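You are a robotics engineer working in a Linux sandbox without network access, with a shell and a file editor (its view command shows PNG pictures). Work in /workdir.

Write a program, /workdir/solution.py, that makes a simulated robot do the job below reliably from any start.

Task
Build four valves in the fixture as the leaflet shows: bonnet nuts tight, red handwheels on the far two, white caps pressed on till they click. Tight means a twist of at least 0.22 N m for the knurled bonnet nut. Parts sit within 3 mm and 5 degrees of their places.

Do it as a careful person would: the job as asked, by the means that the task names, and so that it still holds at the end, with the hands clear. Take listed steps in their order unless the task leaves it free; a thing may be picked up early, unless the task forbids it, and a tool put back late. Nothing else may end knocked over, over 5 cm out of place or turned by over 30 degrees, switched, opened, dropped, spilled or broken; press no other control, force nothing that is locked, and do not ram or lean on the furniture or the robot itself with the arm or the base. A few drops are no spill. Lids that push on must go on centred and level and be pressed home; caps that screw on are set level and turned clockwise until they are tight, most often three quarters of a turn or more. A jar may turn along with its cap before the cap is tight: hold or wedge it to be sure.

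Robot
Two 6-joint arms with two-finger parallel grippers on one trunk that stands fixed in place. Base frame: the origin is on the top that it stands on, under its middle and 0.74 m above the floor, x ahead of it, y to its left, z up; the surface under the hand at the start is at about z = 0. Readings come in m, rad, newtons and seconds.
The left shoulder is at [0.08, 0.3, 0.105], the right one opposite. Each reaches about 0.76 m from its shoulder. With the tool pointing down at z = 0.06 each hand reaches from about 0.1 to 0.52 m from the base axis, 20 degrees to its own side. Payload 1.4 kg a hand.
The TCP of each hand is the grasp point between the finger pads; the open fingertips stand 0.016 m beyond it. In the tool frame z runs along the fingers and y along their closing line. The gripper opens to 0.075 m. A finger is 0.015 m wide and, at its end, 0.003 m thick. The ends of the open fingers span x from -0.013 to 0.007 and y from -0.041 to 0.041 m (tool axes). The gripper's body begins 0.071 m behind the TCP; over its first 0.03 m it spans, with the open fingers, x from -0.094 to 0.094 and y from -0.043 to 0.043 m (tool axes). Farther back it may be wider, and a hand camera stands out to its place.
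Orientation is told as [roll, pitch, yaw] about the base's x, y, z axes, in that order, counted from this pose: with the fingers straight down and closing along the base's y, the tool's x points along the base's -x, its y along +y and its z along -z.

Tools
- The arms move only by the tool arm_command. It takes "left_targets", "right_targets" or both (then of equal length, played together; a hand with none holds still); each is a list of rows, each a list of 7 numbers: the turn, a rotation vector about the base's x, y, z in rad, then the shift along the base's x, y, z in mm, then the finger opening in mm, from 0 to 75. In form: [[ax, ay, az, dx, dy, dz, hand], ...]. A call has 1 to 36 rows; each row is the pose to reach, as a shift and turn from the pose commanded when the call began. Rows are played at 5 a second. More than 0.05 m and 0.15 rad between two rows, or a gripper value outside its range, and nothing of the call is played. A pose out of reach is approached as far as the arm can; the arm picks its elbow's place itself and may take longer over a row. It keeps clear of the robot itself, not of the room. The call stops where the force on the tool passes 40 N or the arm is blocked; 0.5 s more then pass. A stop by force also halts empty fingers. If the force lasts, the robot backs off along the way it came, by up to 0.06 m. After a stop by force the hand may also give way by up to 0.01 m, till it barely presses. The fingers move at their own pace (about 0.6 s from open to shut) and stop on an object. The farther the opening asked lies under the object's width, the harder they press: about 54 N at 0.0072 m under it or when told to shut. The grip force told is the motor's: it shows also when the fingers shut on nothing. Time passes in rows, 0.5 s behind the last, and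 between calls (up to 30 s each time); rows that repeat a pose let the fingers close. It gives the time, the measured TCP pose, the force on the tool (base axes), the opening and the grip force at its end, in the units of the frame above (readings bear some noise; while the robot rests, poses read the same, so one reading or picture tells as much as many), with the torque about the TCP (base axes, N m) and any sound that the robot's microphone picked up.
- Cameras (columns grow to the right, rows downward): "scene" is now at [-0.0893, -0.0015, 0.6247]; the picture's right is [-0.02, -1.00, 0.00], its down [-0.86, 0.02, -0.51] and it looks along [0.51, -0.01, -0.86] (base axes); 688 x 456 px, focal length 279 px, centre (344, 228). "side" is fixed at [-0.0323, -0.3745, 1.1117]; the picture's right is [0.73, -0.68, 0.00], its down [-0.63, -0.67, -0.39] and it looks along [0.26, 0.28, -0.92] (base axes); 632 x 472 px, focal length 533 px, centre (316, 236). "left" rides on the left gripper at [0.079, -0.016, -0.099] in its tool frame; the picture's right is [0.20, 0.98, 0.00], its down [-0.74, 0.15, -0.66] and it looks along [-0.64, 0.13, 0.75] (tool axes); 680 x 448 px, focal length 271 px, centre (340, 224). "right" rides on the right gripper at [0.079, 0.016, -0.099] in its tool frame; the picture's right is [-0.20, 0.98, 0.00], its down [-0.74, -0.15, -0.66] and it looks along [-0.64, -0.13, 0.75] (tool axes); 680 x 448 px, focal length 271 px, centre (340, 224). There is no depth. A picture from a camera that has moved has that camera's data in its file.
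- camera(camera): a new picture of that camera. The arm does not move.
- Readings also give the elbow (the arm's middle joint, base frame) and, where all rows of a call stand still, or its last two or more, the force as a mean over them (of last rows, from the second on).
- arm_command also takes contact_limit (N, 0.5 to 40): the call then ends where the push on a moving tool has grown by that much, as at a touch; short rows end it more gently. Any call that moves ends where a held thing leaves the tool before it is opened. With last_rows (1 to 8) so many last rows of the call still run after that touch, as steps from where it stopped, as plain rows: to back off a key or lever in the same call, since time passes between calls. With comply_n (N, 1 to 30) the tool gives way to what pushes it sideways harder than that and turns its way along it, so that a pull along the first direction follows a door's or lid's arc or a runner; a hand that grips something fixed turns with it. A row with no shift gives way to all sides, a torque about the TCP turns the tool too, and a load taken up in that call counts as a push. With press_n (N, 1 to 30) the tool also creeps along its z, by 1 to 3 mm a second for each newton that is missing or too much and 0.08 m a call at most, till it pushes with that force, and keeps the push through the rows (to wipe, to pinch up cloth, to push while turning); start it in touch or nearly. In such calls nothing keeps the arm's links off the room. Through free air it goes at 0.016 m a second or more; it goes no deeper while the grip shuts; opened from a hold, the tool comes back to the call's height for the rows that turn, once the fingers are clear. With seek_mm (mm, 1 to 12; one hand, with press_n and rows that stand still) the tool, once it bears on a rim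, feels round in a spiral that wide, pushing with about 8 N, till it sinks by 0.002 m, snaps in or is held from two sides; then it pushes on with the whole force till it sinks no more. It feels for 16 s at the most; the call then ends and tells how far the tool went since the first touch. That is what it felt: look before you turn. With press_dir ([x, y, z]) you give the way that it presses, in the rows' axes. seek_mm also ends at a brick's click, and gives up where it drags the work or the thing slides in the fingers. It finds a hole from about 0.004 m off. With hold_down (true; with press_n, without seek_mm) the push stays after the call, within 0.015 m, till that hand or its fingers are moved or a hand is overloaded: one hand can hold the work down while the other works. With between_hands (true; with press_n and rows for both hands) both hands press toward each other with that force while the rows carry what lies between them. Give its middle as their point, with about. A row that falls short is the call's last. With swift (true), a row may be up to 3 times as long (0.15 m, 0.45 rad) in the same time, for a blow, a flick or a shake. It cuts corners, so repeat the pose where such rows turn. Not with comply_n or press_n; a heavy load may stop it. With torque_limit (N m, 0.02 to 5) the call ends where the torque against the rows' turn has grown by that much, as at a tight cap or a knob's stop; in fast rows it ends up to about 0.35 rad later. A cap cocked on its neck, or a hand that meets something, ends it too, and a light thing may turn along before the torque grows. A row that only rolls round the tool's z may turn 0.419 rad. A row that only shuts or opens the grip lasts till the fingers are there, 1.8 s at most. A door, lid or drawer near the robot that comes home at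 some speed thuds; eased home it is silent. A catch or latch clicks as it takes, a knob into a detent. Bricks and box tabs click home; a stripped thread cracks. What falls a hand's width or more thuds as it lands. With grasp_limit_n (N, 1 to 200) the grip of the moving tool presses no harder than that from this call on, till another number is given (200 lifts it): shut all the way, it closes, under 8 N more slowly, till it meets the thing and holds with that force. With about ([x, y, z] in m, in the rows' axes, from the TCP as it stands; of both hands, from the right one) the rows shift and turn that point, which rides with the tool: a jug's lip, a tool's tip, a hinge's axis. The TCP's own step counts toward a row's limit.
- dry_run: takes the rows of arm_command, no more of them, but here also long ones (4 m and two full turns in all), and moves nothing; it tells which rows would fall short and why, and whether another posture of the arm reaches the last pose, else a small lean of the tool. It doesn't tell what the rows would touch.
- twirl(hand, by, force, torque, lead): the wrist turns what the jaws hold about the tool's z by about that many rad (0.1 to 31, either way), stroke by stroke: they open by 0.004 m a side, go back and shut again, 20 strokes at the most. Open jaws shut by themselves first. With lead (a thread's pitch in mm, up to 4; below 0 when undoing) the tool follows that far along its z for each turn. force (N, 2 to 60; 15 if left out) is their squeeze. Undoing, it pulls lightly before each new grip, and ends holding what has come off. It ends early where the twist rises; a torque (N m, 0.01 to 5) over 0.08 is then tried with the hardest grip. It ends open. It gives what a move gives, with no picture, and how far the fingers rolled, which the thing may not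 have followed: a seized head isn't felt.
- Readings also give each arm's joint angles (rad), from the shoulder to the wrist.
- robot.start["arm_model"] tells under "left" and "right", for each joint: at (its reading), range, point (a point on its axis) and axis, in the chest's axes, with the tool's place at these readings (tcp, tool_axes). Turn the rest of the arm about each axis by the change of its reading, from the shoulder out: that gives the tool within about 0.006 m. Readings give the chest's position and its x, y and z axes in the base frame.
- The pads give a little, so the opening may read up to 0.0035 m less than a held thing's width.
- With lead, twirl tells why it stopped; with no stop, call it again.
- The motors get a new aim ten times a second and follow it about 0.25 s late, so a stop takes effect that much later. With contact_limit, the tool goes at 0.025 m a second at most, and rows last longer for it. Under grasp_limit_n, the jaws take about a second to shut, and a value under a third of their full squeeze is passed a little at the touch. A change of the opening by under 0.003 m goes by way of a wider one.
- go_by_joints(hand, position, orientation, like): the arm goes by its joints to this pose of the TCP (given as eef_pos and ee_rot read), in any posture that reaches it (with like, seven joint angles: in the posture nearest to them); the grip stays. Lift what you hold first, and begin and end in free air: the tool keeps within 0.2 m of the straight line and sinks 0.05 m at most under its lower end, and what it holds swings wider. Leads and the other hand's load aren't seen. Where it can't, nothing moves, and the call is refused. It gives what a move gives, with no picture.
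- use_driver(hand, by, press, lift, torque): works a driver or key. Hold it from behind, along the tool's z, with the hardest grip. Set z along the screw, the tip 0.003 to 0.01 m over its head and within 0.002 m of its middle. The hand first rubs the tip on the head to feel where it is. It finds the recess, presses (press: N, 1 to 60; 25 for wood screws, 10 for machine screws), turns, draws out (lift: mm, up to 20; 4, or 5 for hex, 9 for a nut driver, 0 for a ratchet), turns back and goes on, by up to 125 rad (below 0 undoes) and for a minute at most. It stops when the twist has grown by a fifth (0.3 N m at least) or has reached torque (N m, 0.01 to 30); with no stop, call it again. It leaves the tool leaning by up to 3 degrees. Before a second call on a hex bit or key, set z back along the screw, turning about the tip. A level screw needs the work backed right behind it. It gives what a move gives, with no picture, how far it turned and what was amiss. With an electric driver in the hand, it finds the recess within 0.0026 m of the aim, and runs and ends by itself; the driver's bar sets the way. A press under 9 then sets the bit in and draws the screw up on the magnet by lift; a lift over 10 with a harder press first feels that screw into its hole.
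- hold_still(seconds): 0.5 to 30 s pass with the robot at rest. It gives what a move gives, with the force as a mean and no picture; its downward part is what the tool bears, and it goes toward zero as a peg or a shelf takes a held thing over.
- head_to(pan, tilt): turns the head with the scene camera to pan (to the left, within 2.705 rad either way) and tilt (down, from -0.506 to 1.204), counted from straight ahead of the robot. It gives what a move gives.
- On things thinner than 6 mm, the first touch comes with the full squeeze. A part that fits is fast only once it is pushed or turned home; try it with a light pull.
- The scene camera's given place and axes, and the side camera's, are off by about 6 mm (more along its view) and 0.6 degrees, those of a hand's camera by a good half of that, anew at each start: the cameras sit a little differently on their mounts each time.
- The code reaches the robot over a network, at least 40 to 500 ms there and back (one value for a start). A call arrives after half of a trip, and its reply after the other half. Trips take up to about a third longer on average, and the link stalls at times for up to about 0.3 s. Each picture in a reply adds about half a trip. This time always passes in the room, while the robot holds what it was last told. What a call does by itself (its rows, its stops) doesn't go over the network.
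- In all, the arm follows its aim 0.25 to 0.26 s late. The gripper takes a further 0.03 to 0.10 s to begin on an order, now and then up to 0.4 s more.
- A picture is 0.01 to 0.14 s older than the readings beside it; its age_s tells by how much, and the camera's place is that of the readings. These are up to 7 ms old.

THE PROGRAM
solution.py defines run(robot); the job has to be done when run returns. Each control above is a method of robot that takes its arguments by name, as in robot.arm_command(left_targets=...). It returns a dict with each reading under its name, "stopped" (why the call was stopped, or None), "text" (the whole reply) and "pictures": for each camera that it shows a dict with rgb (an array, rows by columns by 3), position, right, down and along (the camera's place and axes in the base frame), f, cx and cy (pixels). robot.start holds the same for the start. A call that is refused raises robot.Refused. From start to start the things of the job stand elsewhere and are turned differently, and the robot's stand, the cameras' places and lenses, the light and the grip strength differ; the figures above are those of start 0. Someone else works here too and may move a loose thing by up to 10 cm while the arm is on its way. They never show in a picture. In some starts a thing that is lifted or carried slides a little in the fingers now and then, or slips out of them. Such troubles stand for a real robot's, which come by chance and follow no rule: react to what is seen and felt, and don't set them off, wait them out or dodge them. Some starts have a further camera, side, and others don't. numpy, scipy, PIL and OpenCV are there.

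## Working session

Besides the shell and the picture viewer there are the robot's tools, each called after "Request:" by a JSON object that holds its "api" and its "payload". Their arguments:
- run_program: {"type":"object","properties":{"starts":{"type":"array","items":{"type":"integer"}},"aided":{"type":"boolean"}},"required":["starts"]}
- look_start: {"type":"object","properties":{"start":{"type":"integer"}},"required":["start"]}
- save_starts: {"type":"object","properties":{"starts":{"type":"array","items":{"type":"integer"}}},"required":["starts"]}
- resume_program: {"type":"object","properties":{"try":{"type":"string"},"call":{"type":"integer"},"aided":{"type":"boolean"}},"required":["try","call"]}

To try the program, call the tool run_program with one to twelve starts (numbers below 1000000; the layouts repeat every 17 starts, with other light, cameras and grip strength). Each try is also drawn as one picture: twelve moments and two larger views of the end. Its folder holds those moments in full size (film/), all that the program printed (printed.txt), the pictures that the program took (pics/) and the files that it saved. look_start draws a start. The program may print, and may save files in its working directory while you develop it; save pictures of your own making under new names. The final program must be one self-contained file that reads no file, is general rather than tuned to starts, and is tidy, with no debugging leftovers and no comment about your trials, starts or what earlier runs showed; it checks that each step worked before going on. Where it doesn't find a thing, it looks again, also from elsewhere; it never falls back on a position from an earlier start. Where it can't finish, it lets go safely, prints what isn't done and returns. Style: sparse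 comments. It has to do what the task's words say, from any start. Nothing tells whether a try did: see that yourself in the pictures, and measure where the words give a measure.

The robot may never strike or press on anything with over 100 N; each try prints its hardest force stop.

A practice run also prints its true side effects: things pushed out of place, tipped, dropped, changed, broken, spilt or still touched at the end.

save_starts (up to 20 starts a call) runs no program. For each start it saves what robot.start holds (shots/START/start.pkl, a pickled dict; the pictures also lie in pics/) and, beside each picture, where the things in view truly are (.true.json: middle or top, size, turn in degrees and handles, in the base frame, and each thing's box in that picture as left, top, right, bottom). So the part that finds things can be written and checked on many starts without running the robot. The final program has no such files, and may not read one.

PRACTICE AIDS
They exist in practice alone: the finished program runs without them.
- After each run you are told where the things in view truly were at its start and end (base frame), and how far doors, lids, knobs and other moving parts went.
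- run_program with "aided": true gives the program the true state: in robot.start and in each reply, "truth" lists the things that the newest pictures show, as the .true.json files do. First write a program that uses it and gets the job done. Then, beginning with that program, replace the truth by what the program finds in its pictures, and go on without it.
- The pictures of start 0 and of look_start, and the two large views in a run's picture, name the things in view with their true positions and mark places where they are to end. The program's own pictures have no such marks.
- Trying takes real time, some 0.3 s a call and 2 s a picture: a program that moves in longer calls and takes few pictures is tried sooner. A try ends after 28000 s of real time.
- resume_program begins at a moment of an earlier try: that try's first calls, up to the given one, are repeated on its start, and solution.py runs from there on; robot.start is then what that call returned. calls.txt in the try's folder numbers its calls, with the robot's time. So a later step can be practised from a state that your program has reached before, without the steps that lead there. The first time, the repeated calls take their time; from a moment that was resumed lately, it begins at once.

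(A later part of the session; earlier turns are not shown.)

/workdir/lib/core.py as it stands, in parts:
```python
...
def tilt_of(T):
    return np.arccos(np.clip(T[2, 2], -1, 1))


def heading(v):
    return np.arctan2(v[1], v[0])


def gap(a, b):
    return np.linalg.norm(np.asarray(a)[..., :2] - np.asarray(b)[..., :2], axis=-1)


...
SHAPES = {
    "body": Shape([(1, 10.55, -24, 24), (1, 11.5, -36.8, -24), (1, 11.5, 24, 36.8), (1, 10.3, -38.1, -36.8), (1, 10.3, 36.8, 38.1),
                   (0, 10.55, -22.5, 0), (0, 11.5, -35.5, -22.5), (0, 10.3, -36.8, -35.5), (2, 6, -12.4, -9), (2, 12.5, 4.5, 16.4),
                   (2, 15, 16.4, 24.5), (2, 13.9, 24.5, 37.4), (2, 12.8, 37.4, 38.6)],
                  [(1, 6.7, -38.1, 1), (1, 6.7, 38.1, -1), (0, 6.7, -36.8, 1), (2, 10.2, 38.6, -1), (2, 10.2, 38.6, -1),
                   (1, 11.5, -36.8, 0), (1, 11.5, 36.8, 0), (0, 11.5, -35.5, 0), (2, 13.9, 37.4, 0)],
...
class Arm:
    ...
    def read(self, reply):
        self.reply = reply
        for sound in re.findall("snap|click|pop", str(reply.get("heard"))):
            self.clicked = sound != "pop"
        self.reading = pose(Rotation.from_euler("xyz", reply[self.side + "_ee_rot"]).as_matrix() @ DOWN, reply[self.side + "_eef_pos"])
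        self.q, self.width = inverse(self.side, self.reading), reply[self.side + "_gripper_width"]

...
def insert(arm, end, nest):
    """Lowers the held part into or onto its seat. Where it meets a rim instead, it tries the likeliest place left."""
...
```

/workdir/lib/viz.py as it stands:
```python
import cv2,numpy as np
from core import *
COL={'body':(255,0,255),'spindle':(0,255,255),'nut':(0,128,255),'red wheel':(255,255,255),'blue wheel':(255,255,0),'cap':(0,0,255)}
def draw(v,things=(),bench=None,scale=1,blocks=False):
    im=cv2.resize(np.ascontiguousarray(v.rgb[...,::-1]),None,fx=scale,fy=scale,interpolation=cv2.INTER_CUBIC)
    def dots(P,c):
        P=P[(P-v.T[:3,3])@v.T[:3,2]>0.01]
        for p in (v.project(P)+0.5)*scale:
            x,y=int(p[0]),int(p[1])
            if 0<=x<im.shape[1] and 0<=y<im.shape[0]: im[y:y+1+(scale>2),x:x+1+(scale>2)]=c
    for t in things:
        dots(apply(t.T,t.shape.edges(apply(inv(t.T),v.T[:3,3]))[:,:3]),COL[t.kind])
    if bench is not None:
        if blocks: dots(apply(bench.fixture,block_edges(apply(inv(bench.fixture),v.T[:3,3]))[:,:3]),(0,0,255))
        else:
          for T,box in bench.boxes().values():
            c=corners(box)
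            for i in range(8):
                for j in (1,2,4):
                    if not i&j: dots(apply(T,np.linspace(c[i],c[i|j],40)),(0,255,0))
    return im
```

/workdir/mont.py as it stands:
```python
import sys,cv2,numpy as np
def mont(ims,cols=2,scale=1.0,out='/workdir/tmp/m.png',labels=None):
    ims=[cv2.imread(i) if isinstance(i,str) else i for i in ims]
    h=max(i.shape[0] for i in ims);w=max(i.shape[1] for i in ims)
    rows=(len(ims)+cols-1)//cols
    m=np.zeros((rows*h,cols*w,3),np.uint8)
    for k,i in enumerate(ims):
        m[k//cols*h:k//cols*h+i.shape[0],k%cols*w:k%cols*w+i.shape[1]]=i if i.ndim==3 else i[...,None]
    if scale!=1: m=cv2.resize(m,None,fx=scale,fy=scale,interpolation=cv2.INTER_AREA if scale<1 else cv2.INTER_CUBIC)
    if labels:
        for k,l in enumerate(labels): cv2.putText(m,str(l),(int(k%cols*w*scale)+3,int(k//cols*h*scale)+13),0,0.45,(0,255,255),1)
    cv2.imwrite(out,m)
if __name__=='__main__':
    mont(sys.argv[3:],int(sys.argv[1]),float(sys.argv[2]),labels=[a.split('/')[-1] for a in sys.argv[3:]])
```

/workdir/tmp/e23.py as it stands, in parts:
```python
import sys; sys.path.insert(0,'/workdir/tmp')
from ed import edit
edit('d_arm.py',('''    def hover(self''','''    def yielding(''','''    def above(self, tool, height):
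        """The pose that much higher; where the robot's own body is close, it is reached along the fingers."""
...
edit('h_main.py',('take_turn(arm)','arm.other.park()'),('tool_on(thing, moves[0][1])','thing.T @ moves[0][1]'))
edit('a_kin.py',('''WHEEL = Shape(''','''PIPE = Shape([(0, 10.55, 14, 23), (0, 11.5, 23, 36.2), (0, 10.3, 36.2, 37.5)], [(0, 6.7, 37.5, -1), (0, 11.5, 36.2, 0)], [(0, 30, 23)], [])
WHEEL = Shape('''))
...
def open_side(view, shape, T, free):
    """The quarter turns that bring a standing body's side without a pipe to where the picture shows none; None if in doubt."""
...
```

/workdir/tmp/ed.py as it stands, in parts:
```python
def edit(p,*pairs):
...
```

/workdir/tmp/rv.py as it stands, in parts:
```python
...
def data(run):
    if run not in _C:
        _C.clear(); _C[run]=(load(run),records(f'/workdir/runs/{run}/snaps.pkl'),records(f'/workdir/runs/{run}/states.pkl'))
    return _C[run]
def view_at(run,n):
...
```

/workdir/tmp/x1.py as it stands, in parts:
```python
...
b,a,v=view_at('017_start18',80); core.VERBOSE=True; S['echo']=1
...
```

```bash
cd /workdir && cat src/h_main.py; cat build.py; cat tmp/stub_full.py; cat lib/dbg.py; cat tmp/ed.py tmp/rv.py
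```

```text
# ---------------------------------------------------------------- the job

STEPS = [(0, "body", range(4)), (1, "spindle", range(4)), (2, "nut", range(4)), (3, "red wheel", (0, 1)),
         (3, "blue wheel", (2, 3)), (4, "cap", range(4))]
NEST_NAMES = ["far left", "far right", "near left", "near right"]


def seated(arm, nest, height=None):
    """Draws the hand back and looks whether the top part of a nest sits in its place."""
    thing = arm.bench.built[nest][-1]
    for rise in (0.05, 0.015, 0.015):
        arm.rise(rise)
        thing.T, thing.merit = fit_mounted(arm, arm.look_at_fixture(), thing.kind, nest, (0.0007, 0.003), height)
        if thing.merit > 0.4 and abs(thing.T[2, 3] - (height or SEATS[thing.kind])) < 0.0035:
            return True
    return False


def mount(arm, end, nest):
    arm.clicked = False
    insert(arm, end, nest)
    if arm.held.kind == "cap":
        press_home(arm)
    thing = release(arm)
    thing.T, thing.fast = seat_of(arm.bench, thing.kind, nest), thing.kind != "nut"
    arm.bench.built[nest].append(thing)
    if not (seated(arm, nest) or (thing.kind == "cap" and arm.clicked)):
        arm.bench.loose.append(arm.bench.built[nest].pop())
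        raise Trouble(f"the {thing.kind} does not sit right")
    thing.failures = 0


def fetch(arm, thing, nests):
    """Takes a loose part into a nest, or a stage nearer to one."""
    def plan():
        moves = plan_with(arm, thing, nests)
        return (thing.T @ moves[0][1], *moves[0][1:]) if moves else (None,)

    if plan()[0] is None:
        dbg("PUSH")  # DEV
        thing.failures += 0.7
        return push_free(arm, thing)
    tool, hold, end, nest = approach(arm, thing, plan)
    dbg("plan", nest, end[:3, 3] * 1000, "lean", -tool[2, 0], -(end @ hold)[2, 0], "tilt", np.degrees(tilt_of(thing.T)), np.degrees(tilt_of(end)))  # DEV
    pick(arm, thing, hold)
    if nest is None:
        thing.failures += 0.5
        return set_down(arm, end)
    return mount(arm, end, nest)


def fasten(arm, nut, nests):
    screw_down(arm, nests[0])
    if not seated(arm, nests[0], TIGHT_NUT):
        nut.fast = False
        raise Trouble("the nut has not gone down")


def recover(arm):
    """Lifts the hand clear after a trouble, puts down what it holds and looks at the place again."""
    for _ in range(8):
        try:
            place = arm.T[:3, 3]
            arm.play([arm.q], None if arm.held else arm.width + 0.012 * (arm.opening < 0.005))
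            with contextlib.suppress(Trouble):
                arm.rise(max(0.135 - place[2], 0.01) if place[2] > 0.06 else 0.05)
            if not arm.held:
                return look_near(arm, place)
            moves = relay(arm, Thing(arm.held.kind, arm.T @ arm.held.T), [0], [inv(arm.held.T)], 0)
            return set_down(arm, moves[0][2] if moves else arm.held.origin)
        except Trouble as trouble:
            dbg("TROUBLE in recover", trouble)  # DEV
            print(f"{arm.side} arm: {trouble}")
    raise Trouble(f"the {arm.side} arm cannot free itself")


def search(bench, attempt):
    """Looks for parts with the head, then with each hand, from other places at each attempt."""
    for arm in bench.arms:
        arm.park()
    if attempt % 3 == 0:
        look_round(bench.arms[0].robot, bench)
    else:
        for arm in bench.arms:
            sweep(arm, *{1: (0.0, -1.3), 2: (0.6, 1.3), 4: (0.6, -1.3), 5: (0.3, 0.0)}[attempt])


def do_step(bench, level, kind, nests):
    searches = 0
    for arm in bench.arms:
        arm.barred.clear()
    for _ in range(60):
        checkpoint(bench)  # DEV
        for arm in bench.arms:
            arm.drift = np.eye(4)
        todo = [nest for nest in nests if not all(thing.fast for thing in bench.built[nest])]
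        if todo:
            arm = max(bench.arms, key=lambda arm: len(stroke_turns(arm, todo[0])) - 5 * arm.parked())
            work, thing = fasten, bench.built[todo[0]][-1]
        else:
            todo = [nest for nest in nests if len(bench.built[nest]) <= level]
            if not todo:
                return
            work, (arm, thing) = fetch, choose(bench, kind, todo)
        if thing.failures >= PATIENCE if thing else searches >= 6:
            break
        try:
            dbg(work.__name__.upper(), *((arm.side, kind, thing.middle * 1000) if thing else ("SEARCH", kind, [t.middle.round(3) for t in bench.loose if t.kind == kind])))  # DEV
            if thing:
                arm.other.park()
                work(arm, thing, todo)
            else:
                searches += 1
                search(bench, searches - 1)
        except Trouble as trouble:
            dbg("TROUBLE", trouble)  # DEV
            print(f"{trouble}; trying again")
            if thing:
                thing.failures += 1
            for arm in bench.arms:
                if not arm.parked():
                    recover(arm)
    raise Trouble(f"not every {kind} could be found and fitted")


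def report(bench):
    for level, kind, nests in STEPS:
        missing = [NEST_NAMES[nest] for nest in nests if not bench or sum(thing.fast for thing in bench.built[nest]) <= level]
        print(f"{kind}: " + ("NOT DONE at " + ", ".join(missing) if missing else "done"))


def run(robot):
    arms, bench = [Arm(robot, side) for side in BASES], None
    try:
        bench = open_bench(robot, arms)
        look_round(robot, bench)
        for arm in arms:
            calibrate(arm)
            sweep(arm)
        for step in STEPS:
            do_step(bench, *step)
    except (Trouble, robot.Refused) as trouble:
        dbg("GIVING UP", trouble)  # DEV
        print(f"giving up: {trouble}")
    for arm in arms if bench else ():
        with contextlib.suppress(Trouble, robot.Refused):
            if arm.held:
                recover(arm)
            arm.park()
    report(bench)
import glob,sys
src=''.join(open(f).read() for f in sorted(glob.glob('/workdir/src/*.py')))
open('/workdir/lib/core.py','w').write(src)
if 'final' in sys.argv:
    open('/workdir/solution.py','w').write(''.join(l for l in src.splitlines(True) if not l.rstrip().endswith('# DEV')))
import os; os.environ['OPENBLAS_NUM_THREADS']='1'
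import sys; sys.path.insert(0,'/workdir/lib')
from dbg import *
import core
@guarded
def run(robot):
    core.run(Log(robot))
import pickle,time,sys,os,traceback
import numpy as np, cv2
np.set_printoptions(precision=3,suppress=True,linewidth=170)
S={'log':None}
def fmt(a):
    if isinstance(a,(float,np.floating)): return f'{a:.2f}'
    if isinstance(a,(list,tuple)) and a and isinstance(a[0],float): a=np.array(a)
    if isinstance(a,np.ndarray): return '['+' '.join(f'{x:.2f}' if abs(a).max()<3.2 else f'{x:.1f}' for x in a.ravel())+']'
    return str(a)
def dbg(*a):
    line=' '.join(fmt(x) for x in a)
    if S['log'] is None:
        if S.get('echo'): print(line)
        return
    with open('trace.txt','a') as f: f.write(f"{S['log'].n} {line}\n")
def snap(view,things,tag):
    if S['log'] is None: return
    with open('snaps.pkl','ab') as f: pickle.dump((S['log'].n,tag,view.T,[(t.kind,t.T) for t in things]),f)
def checkpoint(bench):
    if S['log'] is None: return
    with open('states.pkl','ab') as f: pickle.dump((S['log'].n,pickle.dumps(bench)),f)
class Log:
    def __init__(s,robot,n=0):
        s._r=robot; s.start=robot.start; s.Refused=robot.Refused; s.n=n; S['log']=s
        s._f=open('log.pkl','wb')
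        for k in range(n): pickle.dump(None,s._f)
        pickle.dump(('start',{},robot.start),s._f)
    def __getattr__(s,name):
        if name.startswith('__'): raise AttributeError(name)
        def call(**kw):
            s.n+=1
            if s.n>S.get('cap',1250): raise Done('call cap')
            o=getattr(s._r,name)(**kw)
            extra=[l for l in o['text'].split('\n') if not l.startswith(('left_','right_','chest','head','clock','stops so','left joints','right joints','taken'))]
            if extra: dbg('   >>',name,extra)
            pickle.dump((name,kw,{**o,'pictures':{c:{**p,'rgb':cv2.imencode('.png',np.ascontiguousarray(p['rgb']))[1]} for c,p in o.get('pictures',{}).items()}}),s._f); s._f.flush()
            return o
        return call
    def __reduce__(s): return (type(None),())
def records(path):
    out=[]
    with open(path,'rb') as f:
        while True:
            try: out.append(pickle.load(f))
            except (EOFError,pickle.UnpicklingError): return out
class Pic(dict):
    def __getitem__(s,k):
        v=dict.__getitem__(s,k)
        return cv2.imdecode(v,1) if k=='rgb' and v.ndim<3 else v
def load(run):
    L=records(f'/workdir/runs/{run}/log.pkl')
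    for r in L:
        if r: r[2]['pictures']={c:Pic(p) for c,p in r[2].get('pictures',{}).items()}
    return L
def state(run,n,robot=None):
    b=pickle.loads([s for k,s in records(f'/workdir/runs/{run}/states.pkl') if k<=n][-1])
    for a in b.arms: a.robot=robot
    return b
class Done(Exception): pass
class Replay:
    class Refused(Exception): pass
    def __init__(s,L,n=0): s.L=L; s.n=n; s.start=next(r for r in L if r)[2]
    def __getattr__(s,name):
        if name.startswith('__'): raise AttributeError(name)
        def call(**kw):
            s.n+=1
            if s.n>=len(s.L) or s.L[s.n][0]!=name: raise Done(f'{s.n} {name}')
            return s.L[s.n][2]
        return call
    def __reduce__(s): return (type(None),())
def guarded(f):
    def run(robot):
        try: f(robot)
        except Exception as e:
            dbg(traceback.format_exc()); print('EXC',repr(e))
    return run
def truth_near(reply,p,r=0.035):
    return [(t['name'].split()[-1],t['centre'][:2],t['foot_top_z'],t['yaw'],t['tilt']) for t in reply.get('truth') or [] if np.hypot(t['centre'][0]-p[0],t['centre'][1]-p[1])<r]
def edit(p,*pairs):
    p='/workdir/src/'+p; s=open(p).read()
    for pair in pairs:
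        if len(pair)==2:
            old,new=pair; assert s.count(old)==1,(p,s.count(old),old); s=s.replace(old,new)
        else:
            a,b,new=pair; assert s.count(a)==1,(p,s.count(a),a); i=s.index(a); j=s.index(b,i) if b else len(s); s=s[:i]+new+s[j:]
    open(p,'w').write(s)
# helpers: view(run,n) -> bench, arm, view as at call n
import os; os.environ['OPENBLAS_NUM_THREADS']='1'
import sys; sys.path[:0]=['/workdir/lib','/workdir']
from dbg import *
import core
from core import *
from viz import draw
from mont import mont
_C={}
def data(run):
    if run not in _C:
        _C.clear(); _C[run]=(load(run),records(f'/workdir/runs/{run}/snaps.pkl'),records(f'/workdir/runs/{run}/states.pkl'))
    return _C[run]
def view_at(run,n):
    L,R,St=data(run); b=pickle.loads([s for k,s in St if k<n][-1] if St[0][0]<n else St[0][1])
    for a in b.arms:
        a.read(next(L[k][2] for k in range(n,-1,-1) if 'left_eef_pos' in L[k][2]))
    cam=L[n][1]['camera']; v=View(L[n][2]['pictures'][cam])
    if cam=='scene': return b,None,v
    a=b.arms[cam=='right']
    v.T=a.mount; v.free=v.without(hand_hulls(a.width),2); v.T=a.T@a.mount
    for k,tag,T,things in R:
        if k==n: a.drift=T@inv(v.T)@a.drift; v.T=T; break
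    return b,a,v
```

```bash
cd /workdir && python3 - <<'E'
s=open('tmp/e23.py').read()
i=s.index("edit('a_kin.py',('''WHEEL")
t="import sys; sys.path.insert(0,'/workdir/tmp')\nfrom ed import edit\n"+s[i:].replace("edit('a_kin.py',('''WHEEL","edit('b_vis.py',('''WHEEL")
open('tmp/e24.py','w').write(t)
E
cp -r src tmp/src_pre24 && python3 tmp/e24.py && python3 build.py && grep -n "colours()\|face_seen\|flipped\|check_face" src/*.py tmp/x1.py tmp/x2.py tmp/de.py tmp/p5.py tmp/sv*.py; cat tmp/x1.py tmp/x2.py tmp/x4.py
```

```text
tmp/x2.py:13:        b,a,v=view_at(run,n); T=things[0][1]; m=v.colours()
from rv import *
b,a,v=view_at('017_start18',80); core.VERBOSE=True; S['echo']=1
for t in b.loose: t.sure=False
t=min(b.loose,key=lambda t:gap(t.middle,[0.49,0.384])); print(np.degrees(heading(t.T[:,0])),t.merit)
orig=core.Blob; M=[]
class B(orig):
    def __init__(s,view,mask,free,pixel): M.append((mask,free)); orig.__init__(s,view,mask,free,pixel)
core.Blob=B
seen=b.note(v,t.middle); print(np.degrees(heading(t.T[:,0])),t.merit)
mont([v.rgb]+[np.dstack([m*255,f*100,f*0]) for m,f in M],3,1)
from rv import *
import glob
PIPE = Shape([(0, 10.55, 14, 23), (0, 11.5, 23, 36.2), (0, 10.3, 36.2, 37.5)], [(0, 6.7, 37.5, -1), (0, 11.5, 36.2, 0)], [(0, 30, 23)], [])
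NECK = Shape([(2,15,-12,38.6)],[(2,1,0,0)],[(2,0,0)],[])
out=[]
for run in sys.argv[2:]:
    L,R,St=data(run)
    for n,tag,T,things in R:
        if n>330: break
        things=[t for t in things[:1] if t[0]=='body' and tilt_of(t[1])<0.3]
        if not things or tag not in('hover','close','held','mounted'): continue
        if tag=='mounted' and any(k==n and g=='hold' for k,g,_,_ in R): continue
        b,a,v=view_at(run,n); T=things[0][1]; m=v.colours()
        Q=[T@pose(R_) for R_ in YAWS[::6]]
        cov=[v.cover([apply(q,h) for h in PIPE.hulls]) for q in Q]
        row=[]
        for k,q in enumerate(Q):
            free=v.free&v.without([apply(T,NECK.points)]+[apply(p,h) for j,p in enumerate(Q) if j!=k for h in PIPE.hulls],2)
            A=cov[k]&free
            _,share,count=fit_edges(v,PIPE.edges,q,[0.002,0.002,0.02,0.0005,0.0005,0.0005],free,reaches=(2,1.5))
            row.append([A.sum()/max(cov[k].sum(),1),(A&m['pale']).sum()/max(A.sum(),1),share,count, v.soft.mean(2)[A>0].std()/v.soft.mean(2)[A>0].mean() if A.any() else 0])
        out.append((run,n,tag,np.array(row)))
pickle.dump(out,open(sys.argv[1],'wb'))
from rv import *
b=state('017_start5',902); t=[t for t in b.loose if t.kind=='cap'][0]
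for arm in b.arms:
    arm.barred=[]
    c,h=grasps(arm,t); T=t.T@h; q=arm.posture(T); r=arm.room(q,span(t),[t])
    print(arm.side)
    for k in range(len(c)): print('%.1f'%c[k],'lean %.0f'%np.degrees(np.arcsin(-T[k,2,0])),'room %.3f apart %.3f'%(r[0][k],r[2][k]),q[k].round(2))
```

```bash
cd /workdir/tmp && python3 x1.py 2>&1 | tail -8; cat > x5.py <<'E'
from rv import *
import collections
C=collections.Counter()
for run in sys.argv[1:]:
    L,R,St=data(run)
    for n,tag,T,things in R:
        if n>400: break
        if tag not in('hover','close'): continue
        b=None
        for kind,T in things:
            if kind!='body' or tilt_of(T)>0.3: continue
            if b is None: b,a,v=view_at(run,n)
            if gap(T[:3,3],a.T[:3,3])>0.1: continue
            tr=[t for t in L[n][2].get('truth') or [] if 'body' in t['name'] and gap(t['centre'],T[:3,3])<0.03]
            if not tr: continue
            d=(tr[0]['yaw']+90-np.degrees(heading(T[:,0])))%360
            want=int(round(d/90))%4
            got=open_side(v,SHAPES['body'],T,v.free)
            res='doubt' if got is None else 'ok' if got==want else 'WRONG'
            C[tag,res]+=1
            if res!='ok' or want: print(run,n,tag,'want',want,round(d),'got',got)
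print(C)
E
python3 x5.py $(cd ../runs; ls -d 017_start{3,4,5,6,8,10}) > x5a.txt 2>&1 & python3 x5.py $(cd ../runs; ls -d 017_start{12,13,14,15,17,18}) > x5b.txt 2>&1; wait; cat x5a.txt x5b.txt
```

```text
cand 1 body 82.27 0.81 0.34
cand 1 body 45.79 0.76 0.35
cand 1 body 121.42 0.76 0.33
cand 1 body 83.68 0.76 0.51
cand 1 body 123.04 0.63 0.33
cand 1 body 46.33 0.76 0.33
cand 1 body 83.72 0.75 0.45
6.396823848939935 0.972997006480846
017_start3 152 hover want 0 0 got None
Counter({('hover', 'ok'): 25, ('close', 'ok'): 24, ('hover', 'doubt'): 1})
017_start18 80 hover want 3 272 got 3
017_start18 84 close want 3 271 got 3
Counter({('hover', 'ok'): 27, ('close', 'ok'): 26})
```

```bash
cd /workdir/tmp && cat de.py p5.py; (for k in body nut cap; do timeout 250 python3 de.py $k 2>&1 | tail -4; done) > de_a.txt & (for k in spindle "red wheel"; do timeout 250 python3 de.py "$k" 2>&1 | tail -4; done) > de_b.txt; wait; cat de_a.txt de_b.txt
```

```text
# de.py kind [tags] : evaluate recognition on drop data
import os; os.environ['OPENBLAS_NUM_THREADS']='1'
import sys,glob; sys.path[:0]=['/workdir/lib','/workdir']
from dbg import *
from viz import *
import core
from mont import mont
kind=sys.argv[1]; tags=[a for a in sys.argv[2:] if not a.isdigit()] or ['hover','high','close']; only=[int(a) for a in sys.argv[2:] if a.isdigit()]
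D=pickle.load(open(f'/workdir/tmp/drops_{kind}.pkl','rb'))
ims=[];lab=[];res={};log=[]
blobs=[]; _i=Blob.__init__
def init(s,v,m,f,p): blobs.append((m,f)); _i(s,v,m,f,p)
Blob.__init__=init
core.dbg=lambda *a: log.append(a)
for i,d in enumerate(D):
    t=d['truth']
    if not t or d['tag'] not in tags or t['centre'][2]<-0.01 or (only and i not in only): continue
    v=View(Pic(d['pic'])); v.T=d['T']; c=np.array(t['centre']); p=v.project(c)
    v.free=np.unpackbits(d['free'])[:np.prod(d['shape'])].reshape(d['shape'])
    dist=np.linalg.norm(c-v.T[:3,3])
    if sample(v.free,v.project(c+unit(grid(1,1,np.eye(3)))*max(t['size'])/2.5),0).mean()<0.7 or dist>(0.4 if d['tag']=='high' else 0.25): continue
    b=pickle.loads(d['bench']); b.loose=[]; b.merge=lambda t,f:t; log.clear(); blobs.clear(); t0=time.time()
    seen=b.note(v,c); dt=time.time()-t0
    near=sorted([s for s in seen if s.kind==d['kind'] and gap(s.middle,c)<0.03],key=lambda s:gap(s.middle,c))
    r='miss' if not near else 'ok' if abs(np.degrees(tilt_of(near[0].T))-t['tilt'])<12 else 'wrong'
    res.setdefault((d['tag'],t['tilt']),[]).append(r)
    if r!='ok' or only or os.environ.get('ALL'):
        print(i,d['tag'],t['tilt'],r,[(s.kind,round(np.degrees(tilt_of(s.T))),round(s.merit,2)) for s in seen if gap(s.middle,c)<0.05],round(dt,1))
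        if only:
            for l in log: print('    ',*map(fmt,l))
        s=110/(v.f/((c-v.T[:3,3])@v.T[:3,2])*max(t['size'])*0.9); im=draw(v,seen,scale=s)
        ims.append(cv2.warpAffine(im,np.array([[1,0,110-int(s*p[0])],[0,1,110-int(s*p[1])]],float),(220,220))); lab.append(f"{i} t{t['tilt']} {r}")
        if only:
            im=v.rgb[...,::-1].copy()
            for j,(m,f) in enumerate(blobs): im[m>0,j%3]=255
            if blobs: im[blobs[0][1]==0]//=4
            im=cv2.resize(im,None,fx=s,fy=s); ims.append(cv2.warpAffine(im,np.array([[1,0,110-int(s*p[0])],[0,1,110-int(s*p[1])]],float),(220,220))); lab.append('')
for k in sorted(res): print(k,{r:res[k].count(r) for r in set(res[k])})
if ims: mont(ims[:49],6 if only else 7,labels=lab[:49],out=f'/workdir/tmp/m_{kind}.png')
import os; os.environ['OPENBLAS_NUM_THREADS']='1'
import sys; sys.path[:0]=['/workdir/lib','/workdir']
from dbg import *
from core import *
rng=np.random.default_rng(int(sys.argv[1]))
for st in sys.argv[2:]:
  for kind,falls,n in eval(os.environ['K']) if 'K' in os.environ else (('body',[(46,0),(82,0),(122,135),(122,-135)],85),('spindle',[(78,0),(78,0),(103,0)],220),('nut',[(180,0)]*2,340),('blue wheel',[(180,0)],600),('cap',[(90,0),(180,0)],700)):
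    for f in falls:
        b=state('015_start'+st,n); sh=SHAPES[kind]
        for a in b.arms: a.barred=[]
        while True:
            p=np.array([rng.uniform(0.08,0.48),rng.uniform(-0.45,0.45),0.01])
            t=Thing(kind,sh.resting(rot_z(rng.uniform(0,7))@tipped(*np.radians(f)),p))
            if b.distance(apply(t.T,sh.points)).min()>0.003 and 0.15<min(gap(p,x) for x in BASES.values())<0.45: break
        b.loose.append(t); out=[]; t0=time.time()
        for k in range(7):
            P=[(m[0],a.side,m) for a in b.arms for m in plan_with(a,t,[2])[:1]]
            if not P:
                c,f1,f2=min((best_push(a,t) for a in b.arms),key=lambda p:p[0])
                if f1 is None: out.append('STUCK'); break
                out.append('push'); t.T=pose(p=0.8*(f2-f1)[:3,3])@t.T; continue
            c,s,(_,hold,end,nest)=min(P,key=lambda p:p[0])
            out.append(f"{s[0]}{c:.0f}:{np.degrees(np.arcsin(-(t.T@hold)[2,0])):.0f}/{np.degrees(np.arcsin(-(end@hold)[2,0])):.0f}>{np.degrees(tilt_of(end)):.0f}")
            if nest is not None: break
            R=turn(unit(np.cross(end[:3,2],UP))*tilt_of(end)*(end[2,2]>0.78))@end[:3,:3]; t.T=sh.resting(R,apply(end,sh.middle))
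        print(st,kind,f[0],p[:2].round(2),*out,'%.1fs'%(time.time()-t0),flush=True)
('high', 180) {'ok': 24, 'miss': 1}
('hover', 0) {'ok': 7}
('hover', 90) {'ok': 3}
('hover', 180) {'ok': 37, 'wrong': 1}
('hover', 86) {'ok': 6}
('hover', 88) {'ok': 15}
('hover', 90) {'ok': 2, 'miss': 1}
('hover', 180) {'ok': 10}
('hover', 71) {'ok': 3}
('hover', 77) {'ok': 3}
('hover', 78) {'wrong': 1, 'miss': 1, 'ok': 34}
('hover', 103) {'wrong': 1, 'ok': 2}
  File "/workdir/tmp/de.py", line 9, in <module>
    D=pickle.load(open(f'/workdir/tmp/drops_{kind}.pkl','rb'))
                  ~~~~^^^^^^^^^^^^^^^^^^^^^^^^^^^^^^^^^^^^^^^
FileNotFoundError: [Errno 2] No such file or directory: '/workdir/tmp/drops_red wheel.pkl'
```

```bash
cd /workdir/tmp && cat n1.py tr.sh; python3 n1.py nut 017 | cut -c1-200 | head -80
```

```text
import sys,re,glob; sys.path[:0]=['/workdir/lib','/workdir']
from dbg import *
from core import *
def vec(s): return [np.array([float(x) for x in m.split()]) for m in re.findall(r'\[([^\]]*)\]',s)]
kind=sys.argv[1]
for f in sorted(glob.glob(f'/workdir/runs/{sys.argv[2]}_*/trace.txt')):
    snaps={n:(T,th) for n,tag,T,th in records(f.replace('trace.txt','snaps.pkl')) if tag=='hold'}
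    cur=None;out=[]
    for l in open(f):
        if re.match(r'(\d+) (FETCH|FASTEN)',l):
            cur=dict(a=[],s=[],n=int(l.split()[0])) if 'FETCH' in l and kind in l else None
            if cur: out.append(cur)
        if not cur: continue
        w=l.split()
        if w[1]=='held': cur['z']=float(l.split(']')[1].split()[0])
        if w[1]=='hold' and 'ray' not in cur:
            T,th=snaps[int(w[0])]; cur['ray']=unit(th[0][1][:3,3]+[0,0,.012]-T[:3,3])
        if w[1]=='mounted' and 'm' not in cur: cur['m']=vec(l)[0]
        if w[1]=='aligned': cur['a'].append(vec(l)[1])
        if w[1]=='sunk': cur['s'].append(vec(l)[0])
    for c in out:
        if not c['s']: continue
        u=unit(c['ray']*[1,1,0]); v=np.cross(UP,u); s=np.array(c['s']); a=np.array(c['a']); bad=s[:,2]>5
        print(f.split('/')[3][4:],c['n'],'hops',len(s),'heldz %.1f'%c['z'],'tan %.2f'%(gap(c['ray'],(0,0))/-c['ray'][2]),'block %.1f'%np.median(s[bad,2]) if bad.any() else 'block  - ',
          'final z %.1f al %.1f %.1f  sunk %.1f %.1f'%(s[-1,2],a[-1]@u,a[-1]@v,s[-1]@u,s[-1]@v) if not bad[-1] else 'FAIL', ' guide %.1f %.1f'%(c['m']@u,c['m']@v), ' first %.1f %.1f -> %.1f %.1f'%(a[0]@u,a[0]@v,s[0]@u,s[0]@v))
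#!/bin/bash
# tr.sh run a b
awk -v a=$2 -v b=$3 '$1>=a && $1<=b' /workdir/runs/$1/trace.txt | grep -v '>> dry_run \[.All' | cut -c1-${4:-220}
start10 363 hops 3 heldz -0.7 tan 1.11 block 9.4 final z 0.3 al -1.0 -0.3  sunk -0.6 -0.1  guide -0.7 0.4  first 0.6 0.3 -> 0.5 0.3
start10 430 hops 1 heldz -0.2 tan 1.12 block  -  final z -0.3 al 0.0 0.4  sunk 0.9 0.3  guide -1.0 0.5  first 0.0 0.4 -> 0.9 0.3
start10 508 hops 1 heldz -0.6 tan 1.10 block  -  final z -0.8 al 0.2 -0.5  sunk 0.0 -0.8  guide -0.6 -0.4  first 0.2 -0.5 -> 0.0 -0.8
start10 588 hops 1 heldz 0.6 tan 1.09 block  -  final z -0.1 al 0.5 -0.4  sunk 1.0 0.2  guide -1.7 -0.7  first 0.5 -0.4 -> 1.0 0.2
start12 333 hops 1 heldz 0.8 tan 1.15 block  -  final z -1.0 al 0.2 0.4  sunk 0.8 0.8  guide 0.2 -0.0  first 0.2 0.4 -> 0.8 0.8
start12 403 hops 11 heldz 0.0 tan 1.14 block 9.8 final z 0.1 al 0.3 -1.9  sunk 1.5 -1.3  guide -0.8 0.3  first -0.3 0.6 -> 0.3 0.3
start12 584 hops 4 heldz -0.2 tan 1.16 block 8.6 final z 1.3 al 0.8 -0.9  sunk 2.1 -0.5  guide 0.1 0.2  first -0.1 0.2 -> 0.3 0.7
start12 665 hops 1 heldz 0.2 tan 1.91 block  -  final z -0.7 al 0.3 -0.0  sunk 1.3 0.1  guide -0.4 -0.4  first 0.3 -0.0 -> 1.3 0.1
start13 259 hops 4 heldz 0.1 tan 1.16 block 8.4 final z -0.9 al -0.8 0.1  sunk -0.1 -0.2  guide 0.4 -1.4  first 0.6 0.1 -> 0.0 -0.2
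start13 335 hops 4 heldz 0.6 tan 1.13 block 8.3 final z -1.3 al -0.4 -0.4  sunk -0.3 -0.7  guide 0.2 0.3  first 0.1 -0.1 -> -0.2 0.4
start13 420 hops 1 heldz 0.7 tan 1.07 block  -  final z -0.2 al 0.9 -0.6  sunk 1.5 0.2  guide -0.0 -0.5  first 0.9 -0.6 -> 1.5 0.2
start13 485 hops 30 heldz 0.1 tan 1.29 block 8.3 FAIL  guide -1.4 -0.3  first -0.1 -0.2 -> 0.4 0.1
start13 692 hops 3 heldz 0.6 tan 1.13 block 9.0 final z 1.3 al -1.3 -0.6  sunk -1.4 0.1  guide -1.6 -0.5  first 0.4 0.1 -> 1.0 -0.6
start14 244 hops 1 heldz 0.4 tan 1.05 block  -  final z -0.1 al -0.2 -0.1  sunk 0.4 -0.9  guide -1.0 0.6  first -0.2 -0.1 -> 0.4 -0.9
start14 316 hops 4 heldz 0.1 tan 1.28 block 10.4 final z 0.7 al -1.1 -0.3  sunk 0.2 0.0  guide 0.4 0.2  first -0.1 -0.0 -> 0.9 0.2
start14 393 hops 1 heldz -0.1 tan 1.07 block  -  final z -0.8 al 0.0 0.2  sunk 0.7 -0.3  guide -0.9 0.6  first 0.0 0.2 -> 0.7 -0.3
start14 452 hops 8 heldz -0.3 tan 1.49 block 8.2 final z -1.6 al 0.1 2.2  sunk 2.3 1.6  guide -0.9 -0.6  first -0.1 0.2 -> 4.7 1.0
start15 283 hops 1 heldz 0.0 tan 1.15 block  -  final z -0.7 al -0.4 0.1  sunk 0.9 0.2  guide 0.2 -0.0  first -0.4 0.1 -> 0.9 0.2
start15 379 hops 4 heldz -0.2 tan 1.02 block 9.3 final z -0.7 al -2.1 -0.1  sunk 0.7 -0.2  guide -1.1 0.2  first -0.6 -0.3 -> 0.7 0.5
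start15 455 hops 1 heldz 0.1 tan 1.13 block  -  final z -1.2 al -0.3 -0.2  sunk 0.3 0.2  guide 0.8 -0.2  first -0.3 -0.2 -> 0.3 0.2
start15 515 hops 1 heldz -0.0 tan 0.81 block  -  final z -0.2 al 0.2 0.3  sunk 0.7 0.4  guide -0.4 0.1  first 0.2 0.3 -> 0.7 0.4
start17 305 hops 7 heldz 0.5 tan 1.15 block 8.4 final z -1.0 al -0.5 -1.1  sunk 1.8 -1.4  guide -1.2 -0.8  first -0.3 0.6 -> 0.5 0.8
start17 398 hops 4 heldz -0.4 tan 1.15 block 9.1 final z -0.4 al 0.2 0.8  sunk 0.9 1.1  guide -0.3 0.2  first 0.3 -0.1 -> 1.5 0.4
start17 480 hops 1 heldz 0.1 tan 1.16 block  -  final z -1.8 al 0.4 0.4  sunk 0.7 0.2  guide -0.5 -0.5  first 0.4 0.4 -> 0.7 0.2
start17 544 hops 11 heldz 0.3 tan 1.11 block 10.3 final z -0.1 al -1.4 -1.8  sunk -0.8 -0.9  guide -0.8 -0.6  first -0.5 0.3 -> -0.8 0.1
start18 276 hops 6 heldz 0.3 tan 1.08 block 9.5 final z 1.9 al 1.2 0.0  sunk -1.0 -0.3  guide -1.2 -0.4  first -0.3 -0.4 -> 0.4 0.1
start18 367 hops 13 heldz -0.0 tan 1.08 block 10.4 final z 2.8 al -0.6 -1.8  sunk 0.4 -1.8  guide -1.2 0.2  first -0.4 0.5 -> 0.2 0.4
start18 492 hops 23 heldz 0.3 tan 1.03 block 6.6 final z -2.7 al -1.2 -2.0  sunk 2.7 -1.8  guide -1.3 0.1  first -0.1 0.7 -> -0.4 1.0
start18 686 hops 4 heldz -0.2 tan 0.87 block 9.6 final z -0.1 al -1.0 -0.1  sunk -1.7 -0.9  guide 0.2 1.0  first -0.2 -0.1 -> 0.0 0.0
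start3 282 hops 1 heldz -0.5 tan 1.05 block  -  final z -1.3 al -0.6 -0.2  sunk 1.8 -0.3  guide -1.0 0.5  first -0.6 -0.2 -> 1.8 -0.3
start3 347 hops 1 heldz -0.3 tan 1.12 block  -  final z 1.2 al 0.1 0.2  sunk 1.2 0.6  guide -0.3 -0.2  first 0.1 0.2 -> 1.2 0.6
start3 412 hops 1 heldz 0.4 tan 1.10 block  -  final z 0.3 al 0.4 0.5  sunk 0.8 -0.2  guide -1.6 0.1  first 0.4 0.5 -> 0.8 -0.2
start3 476 hops 13 heldz 0.9 tan 1.81 block 8.7 final z -1.3 al 2.1 -1.1  sunk 2.6 0.2  guide 0.2 0.1  first -0.3 0.3 -> -0.1 0.1
start4 271 hops 3 heldz 0.6 tan 1.14 block 9.2 final z -0.5 al -1.7 0.3  sunk -0.1 -0.1  guide 0.6 -1.5  first -0.1 -0.7 -> 0.7 -0.7
start4 344 hops 2 heldz 0.6 tan 1.17 block 9.8 final z -0.1 al -1.3 0.5  sunk -0.9 -0.7  guide -0.3 -0.2  first -0.6 0.2 -> 2.1 0.0
start4 416 hops 9 heldz 1.0 tan 1.84 block 7.7 final z -0.1 al 1.3 0.1  sunk 3.9 1.2  guide -2.0 0.4  first -0.0 0.4 -> 4.3 1.5
start4 555 hops 1 heldz 0.7 tan 1.17 block  -  final z -1.3 al 0.1 0.6  sunk 2.2 0.1  guide -0.8 0.1  first 0.1 0.6 -> 2.2 0.1
start5 278 hops 23 heldz 0.8 tan 1.07 block 10.1 final z 0.6 al 0.8 0.9  sunk 0.3 0.6  guide 0.4 -0.1  first 0.0 0.0 -> 0.3 -0.6
start5 463 hops 6 heldz 0.0 tan 1.16 block 10.0 final z 0.1 al 1.2 -1.8  sunk 1.2 -1.4  guide -0.7 0.2  first -0.5 0.5 -> -0.7 0.2
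start5 563 hops 7 heldz 0.3 tan 1.12 block 9.2 final z -0.6 al 0.4 -0.6  sunk 0.3 -0.3  guide -0.5 -0.6  first -0.5 0.2 -> 1.3 1.0
start5 672 hops 1 heldz -0.4 tan 1.79 block  -  final z 0.3 al 0.0 -0.5  sunk -0.1 0.4  guide -1.8 -0.5  first 0.0 -0.5 -> -0.1 0.4
start6 266 hops 10 heldz -0.1 tan 1.10 block 8.9 final z -0.6 al -1.1 1.5  sunk 2.7 1.7  guide -0.5 -0.9  first -0.5 0.0 -> 3.7 1.2
start6 382 hops 12 heldz -0.8 tan 1.11 block 9.5 final z -0.3 al 0.3 -1.6  sunk 0.5 -1.9  guide -0.6 0.4  first -0.1 0.2 -> 1.3 -0.2
start6 503 hops 3 heldz 0.1 tan 1.11 block 8.2 final z -1.5 al 1.6 -0.9  sunk 2.6 -0.9  guide -0.6 0.3  first -0.0 0.1 -> 0.3 0.8
start6 578 hops 4 heldz 0.1 tan 1.84 block 10.2 final z 2.6 al -0.4 0.4  sunk 0.6 1.1  guide -0.7 0.9  first 0.3 0.3 -> 2.2 1.2
start8 266 hops 1 heldz 0.1 tan 1.11 block  -  final z 0.1 al -0.4 0.2  sunk 0.5 -0.2  guide -0.6 -1.0  first -0.4 0.2 -> 0.5 -0.2
start8 331 hops 1 heldz 0.6 tan 1.08 block  -  final z -1.1 al -0.2 -0.4  sunk 0.5 0.1  guide -0.3 -0.4  first -0.2 -0.4 -> 0.5 0.1
start8 391 hops 30 heldz 0.9 tan 1.34 block 8.9 FAIL  guide -0.2 -0.9  first -0.3 0.1 -> 6.5 1.9
start8 577 hops 2 heldz 0.4 tan 1.08 block 9.1 final z -0.6 al -1.0 0.4  sunk 1.1 -0.3  guide -1.1 -0.6  first -0.5 0.3 -> 2.1 0.0
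start8 677 hops 2 heldz 0.2 tan 1.09 block 9.5 final z -0.4 al 0.3 -0.1  sunk 1.0 -0.4  guide -1.0 0.0  first 0.2 0.1 -> 1.1 0.2
```

```bash
cd /workdir/tmp && ./tr.sh 017_start8 391 600 170 | grep -v " sink " | head -120
```

```text
391 sight [-0.32 -0.63 0.95]
391 mounted nut 3 [0.13 0.04 -0.47] 0.00 0.77 82
391 FETCH left nut [315.0 -154.5 9.4]
393 hover nut True nut [315.0 -154.5 9.4] [-0.07 0.17 -0.46] 1.19 tilt 0.08
394 plan 0 [374.4 203.0 63.0] lean 0.29 0.29 tilt 0.08 0.00
396 close look [0.73 0.21 0.19] 0.12 0.83
399 grip 36.10 [0.22 -0.70 -1.92] [-1.06 0.99 -0.80 -0.47 0.03 0.02]
400 held [-0.12 0.26 0.93] 0.91 0.00 0.83
403 sight [-0.46 -0.25 -0.08]
403 hold 0.68 0.66  [-0.02 0.07 -0.12] [-0.00 0.00 0.00]
403 mounted spindle 0 [-0.54 -0.80 -0.01] 0.00 0.88 81
406 aligned 0 [0.00 0.00 0.00] [-0.2 0.2 13.0]
408 sunk [6.7 -0.8 8.3] [2.0 -1.4 8.8]
411 aligned 1 [0.00 0.00 0.00] [-1.3 0.7 12.7]
413 sunk [3.2 -0.0 8.9] [-0.1 0.6 9.1]
415 aligned 2 [0.25 -0.50 0.00] [-1.0 0.3 13.8]
417 sunk [2.4 0.0 8.8] [-0.5 0.1 9.5]
421 aligned 3 [0.75 -0.50 0.00] [-0.1 -0.0 12.9]
423 sunk [2.5 0.2 8.8] [1.9 -1.1 8.9]
427 aligned 4 [0.50 -0.50 0.00] [-0.4 0.1 12.7]
429 sunk [2.1 0.1 8.8] [0.6 -0.4 8.9]
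433 aligned 5 [-0.25 -1.25 0.00] [-1.8 -1.0 13.1]
435 sunk [2.5 -1.5 9.1] [0.9 -0.5 9.1]
439 aligned 6 [-1.50 0.75 0.00] [-2.5 0.8 13.0]
441 sunk [0.9 0.1 8.9] [-2.1 0.5 9.0]
446 aligned 7 [-0.50 -1.25 0.00] [-2.7 -0.3 13.1]
448 sunk [5.6 -1.0 8.5] [-0.0 -0.6 8.9]
452 aligned 8 [1.00 1.00 0.00] [-0.9 1.4 12.9]
454 sunk [1.9 1.2 8.9] [1.7 1.1 9.0]
457 aligned 9 [-1.00 1.50 0.00] [-2.3 2.2 13.3]
459 sunk [-1.5 1.8 8.9] [-2.2 1.9 9.0]
460 aligned 10 [-0.50 1.50 0.00] [-2.6 2.1 13.6]
462 sunk [-2.1 1.2 8.6] [-2.3 1.5 8.8]
465 aligned 11 [-0.25 1.75 0.00] [-1.9 2.3 14.4]
467 sunk [-1.1 2.0 9.0] [-1.9 2.2 9.2]
470 aligned 12 [-1.25 -1.00 0.00] [-2.3 -0.5 13.3]
472 sunk [1.0 -1.9 8.9] [-1.2 -1.4 8.8]
475 aligned 13 [-0.25 1.75 0.00] [-1.5 2.0 13.8]
477 sunk [3.4 1.3 9.0] [0.7 1.6 8.8]
479 aligned 14 [-0.75 1.50 0.00] [-1.5 1.8 13.6]
481 sunk [0.4 1.6 8.8] [-1.0 1.2 8.8]
484 aligned 15 [0.25 -2.00 0.00] [-0.7 -1.4 13.8]
486 sunk [1.1 -2.3 8.9] [0.1 -1.9 9.0]
489 aligned 16 [-1.50 -0.25 0.00] [-3.0 0.2 11.8]
491 sunk [-0.6 0.1 8.8] [-1.8 0.2 9.1]
495 aligned 17 [2.50 0.00 0.00] [1.3 -0.1 12.3]
497 sunk [3.4 -0.8 8.9] [3.4 -0.5 8.9]
500 aligned 18 [-0.25 2.50 0.00] [-1.7 3.2 13.1]
502 sunk [-0.7 2.6 8.9] [-0.8 2.8 9.1]
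506 aligned 19 [2.00 0.25 0.00] [0.9 1.1 13.4]
508 sunk [2.0 0.6 8.5] [1.6 0.5 8.6]
511 aligned 20 [1.25 -2.50 0.00] [0.4 -2.6 14.0]
513 sunk [2.2 -3.0 8.7] [1.4 -2.8 8.8]
516 aligned 21 [-2.50 -1.00 0.00] [-3.2 -0.8 13.5]
518 sunk [-2.3 -1.6 8.7] [-2.9 -1.2 9.0]
523 aligned 22 [-3.5 0.5 0.0] [-4.0 0.6 13.4]
525 sunk [-2.1 0.2 8.8] [-2.6 0.3 8.9]
530 aligned 23 [3.00 -2.25 0.00] [1.8 -1.7 13.4]
532 sunk [2.9 -1.9 8.9] [2.5 -1.9 9.0]
535 aligned 24 [0.75 2.75 0.00] [-0.1 3.3 12.9]
537 sunk [1.7 3.6 9.2] [0.2 3.6 8.9]
540 aligned 25 [-1.00 -2.75 0.00] [-1.9 -2.4 14.2]
542 sunk [-0.4 -2.8 9.0] [-1.7 -2.9 9.1]
546 aligned 26 [0.00 1.75 0.00] [-0.5 2.3 12.5]
548 sunk [1.8 1.4 8.9] [0.1 2.3 9.0]
550 aligned 27 [3.00 0.75 0.00] [2.2 1.5 12.8]
552 sunk [2.5 0.3 9.0] [2.6 0.9 8.9]
556 aligned 28 [-1.25 -0.75 0.00] [-2.4 -0.5 12.9]
558 sunk [1.3 -1.1 8.8] [-1.3 -0.8 9.2]
563 aligned 29 [-3.8 1.2 0.0] [-3.2 1.1 13.1]
565 sunk [-1.9 0.7 8.7] [-2.4 0.9 8.8]
566 TROUBLE the nut does not go into its seat
569    >> dry_run ['every row is in reach']
571 hold 0.68 0.84  [0.19 -0.11 -0.01] [-0.00 -0.00 0.00]
577 FETCH left nut [140.1 2.0 9.0]
578    >> dry_run ['every row is in reach']
580 hover nut True nut [140.1 2.0 9.0] [0.87 0.68 -0.68] 1.21 tilt 0.08
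581    >> dry_run ['every row is in reach']
582 plan 0 [374.4 203.0 63.0] lean 0.20 0.19 tilt 0.08 0.00
584 close look [0.41 -0.73 0.06] -0.67 0.76
586 grip 36.10 [-0.03 -0.65 0.21] [-1.31 0.20 0.44 -0.81 -0.03 -0.26]
587 held [0.01 0.18 0.40] 0.37 0.00 0.88
590 sight [-0.21 -0.82 -0.52]
590 hold 0.67 0.71  [-0.07 -0.17 0.04] [0.00 0.01 -0.00]
590 mounted spindle 0 [-1.15 -0.40 -0.03] 0.00 0.89 79
595 aligned 0 [0.00 0.00 0.00] [-0.4 0.4 12.4]
597 sunk [2.1 -0.3 9.1] [2.0 -0.4 9.1]
599 aligned 1 [0.00 0.00 0.00] [-0.9 0.5 12.5]
```

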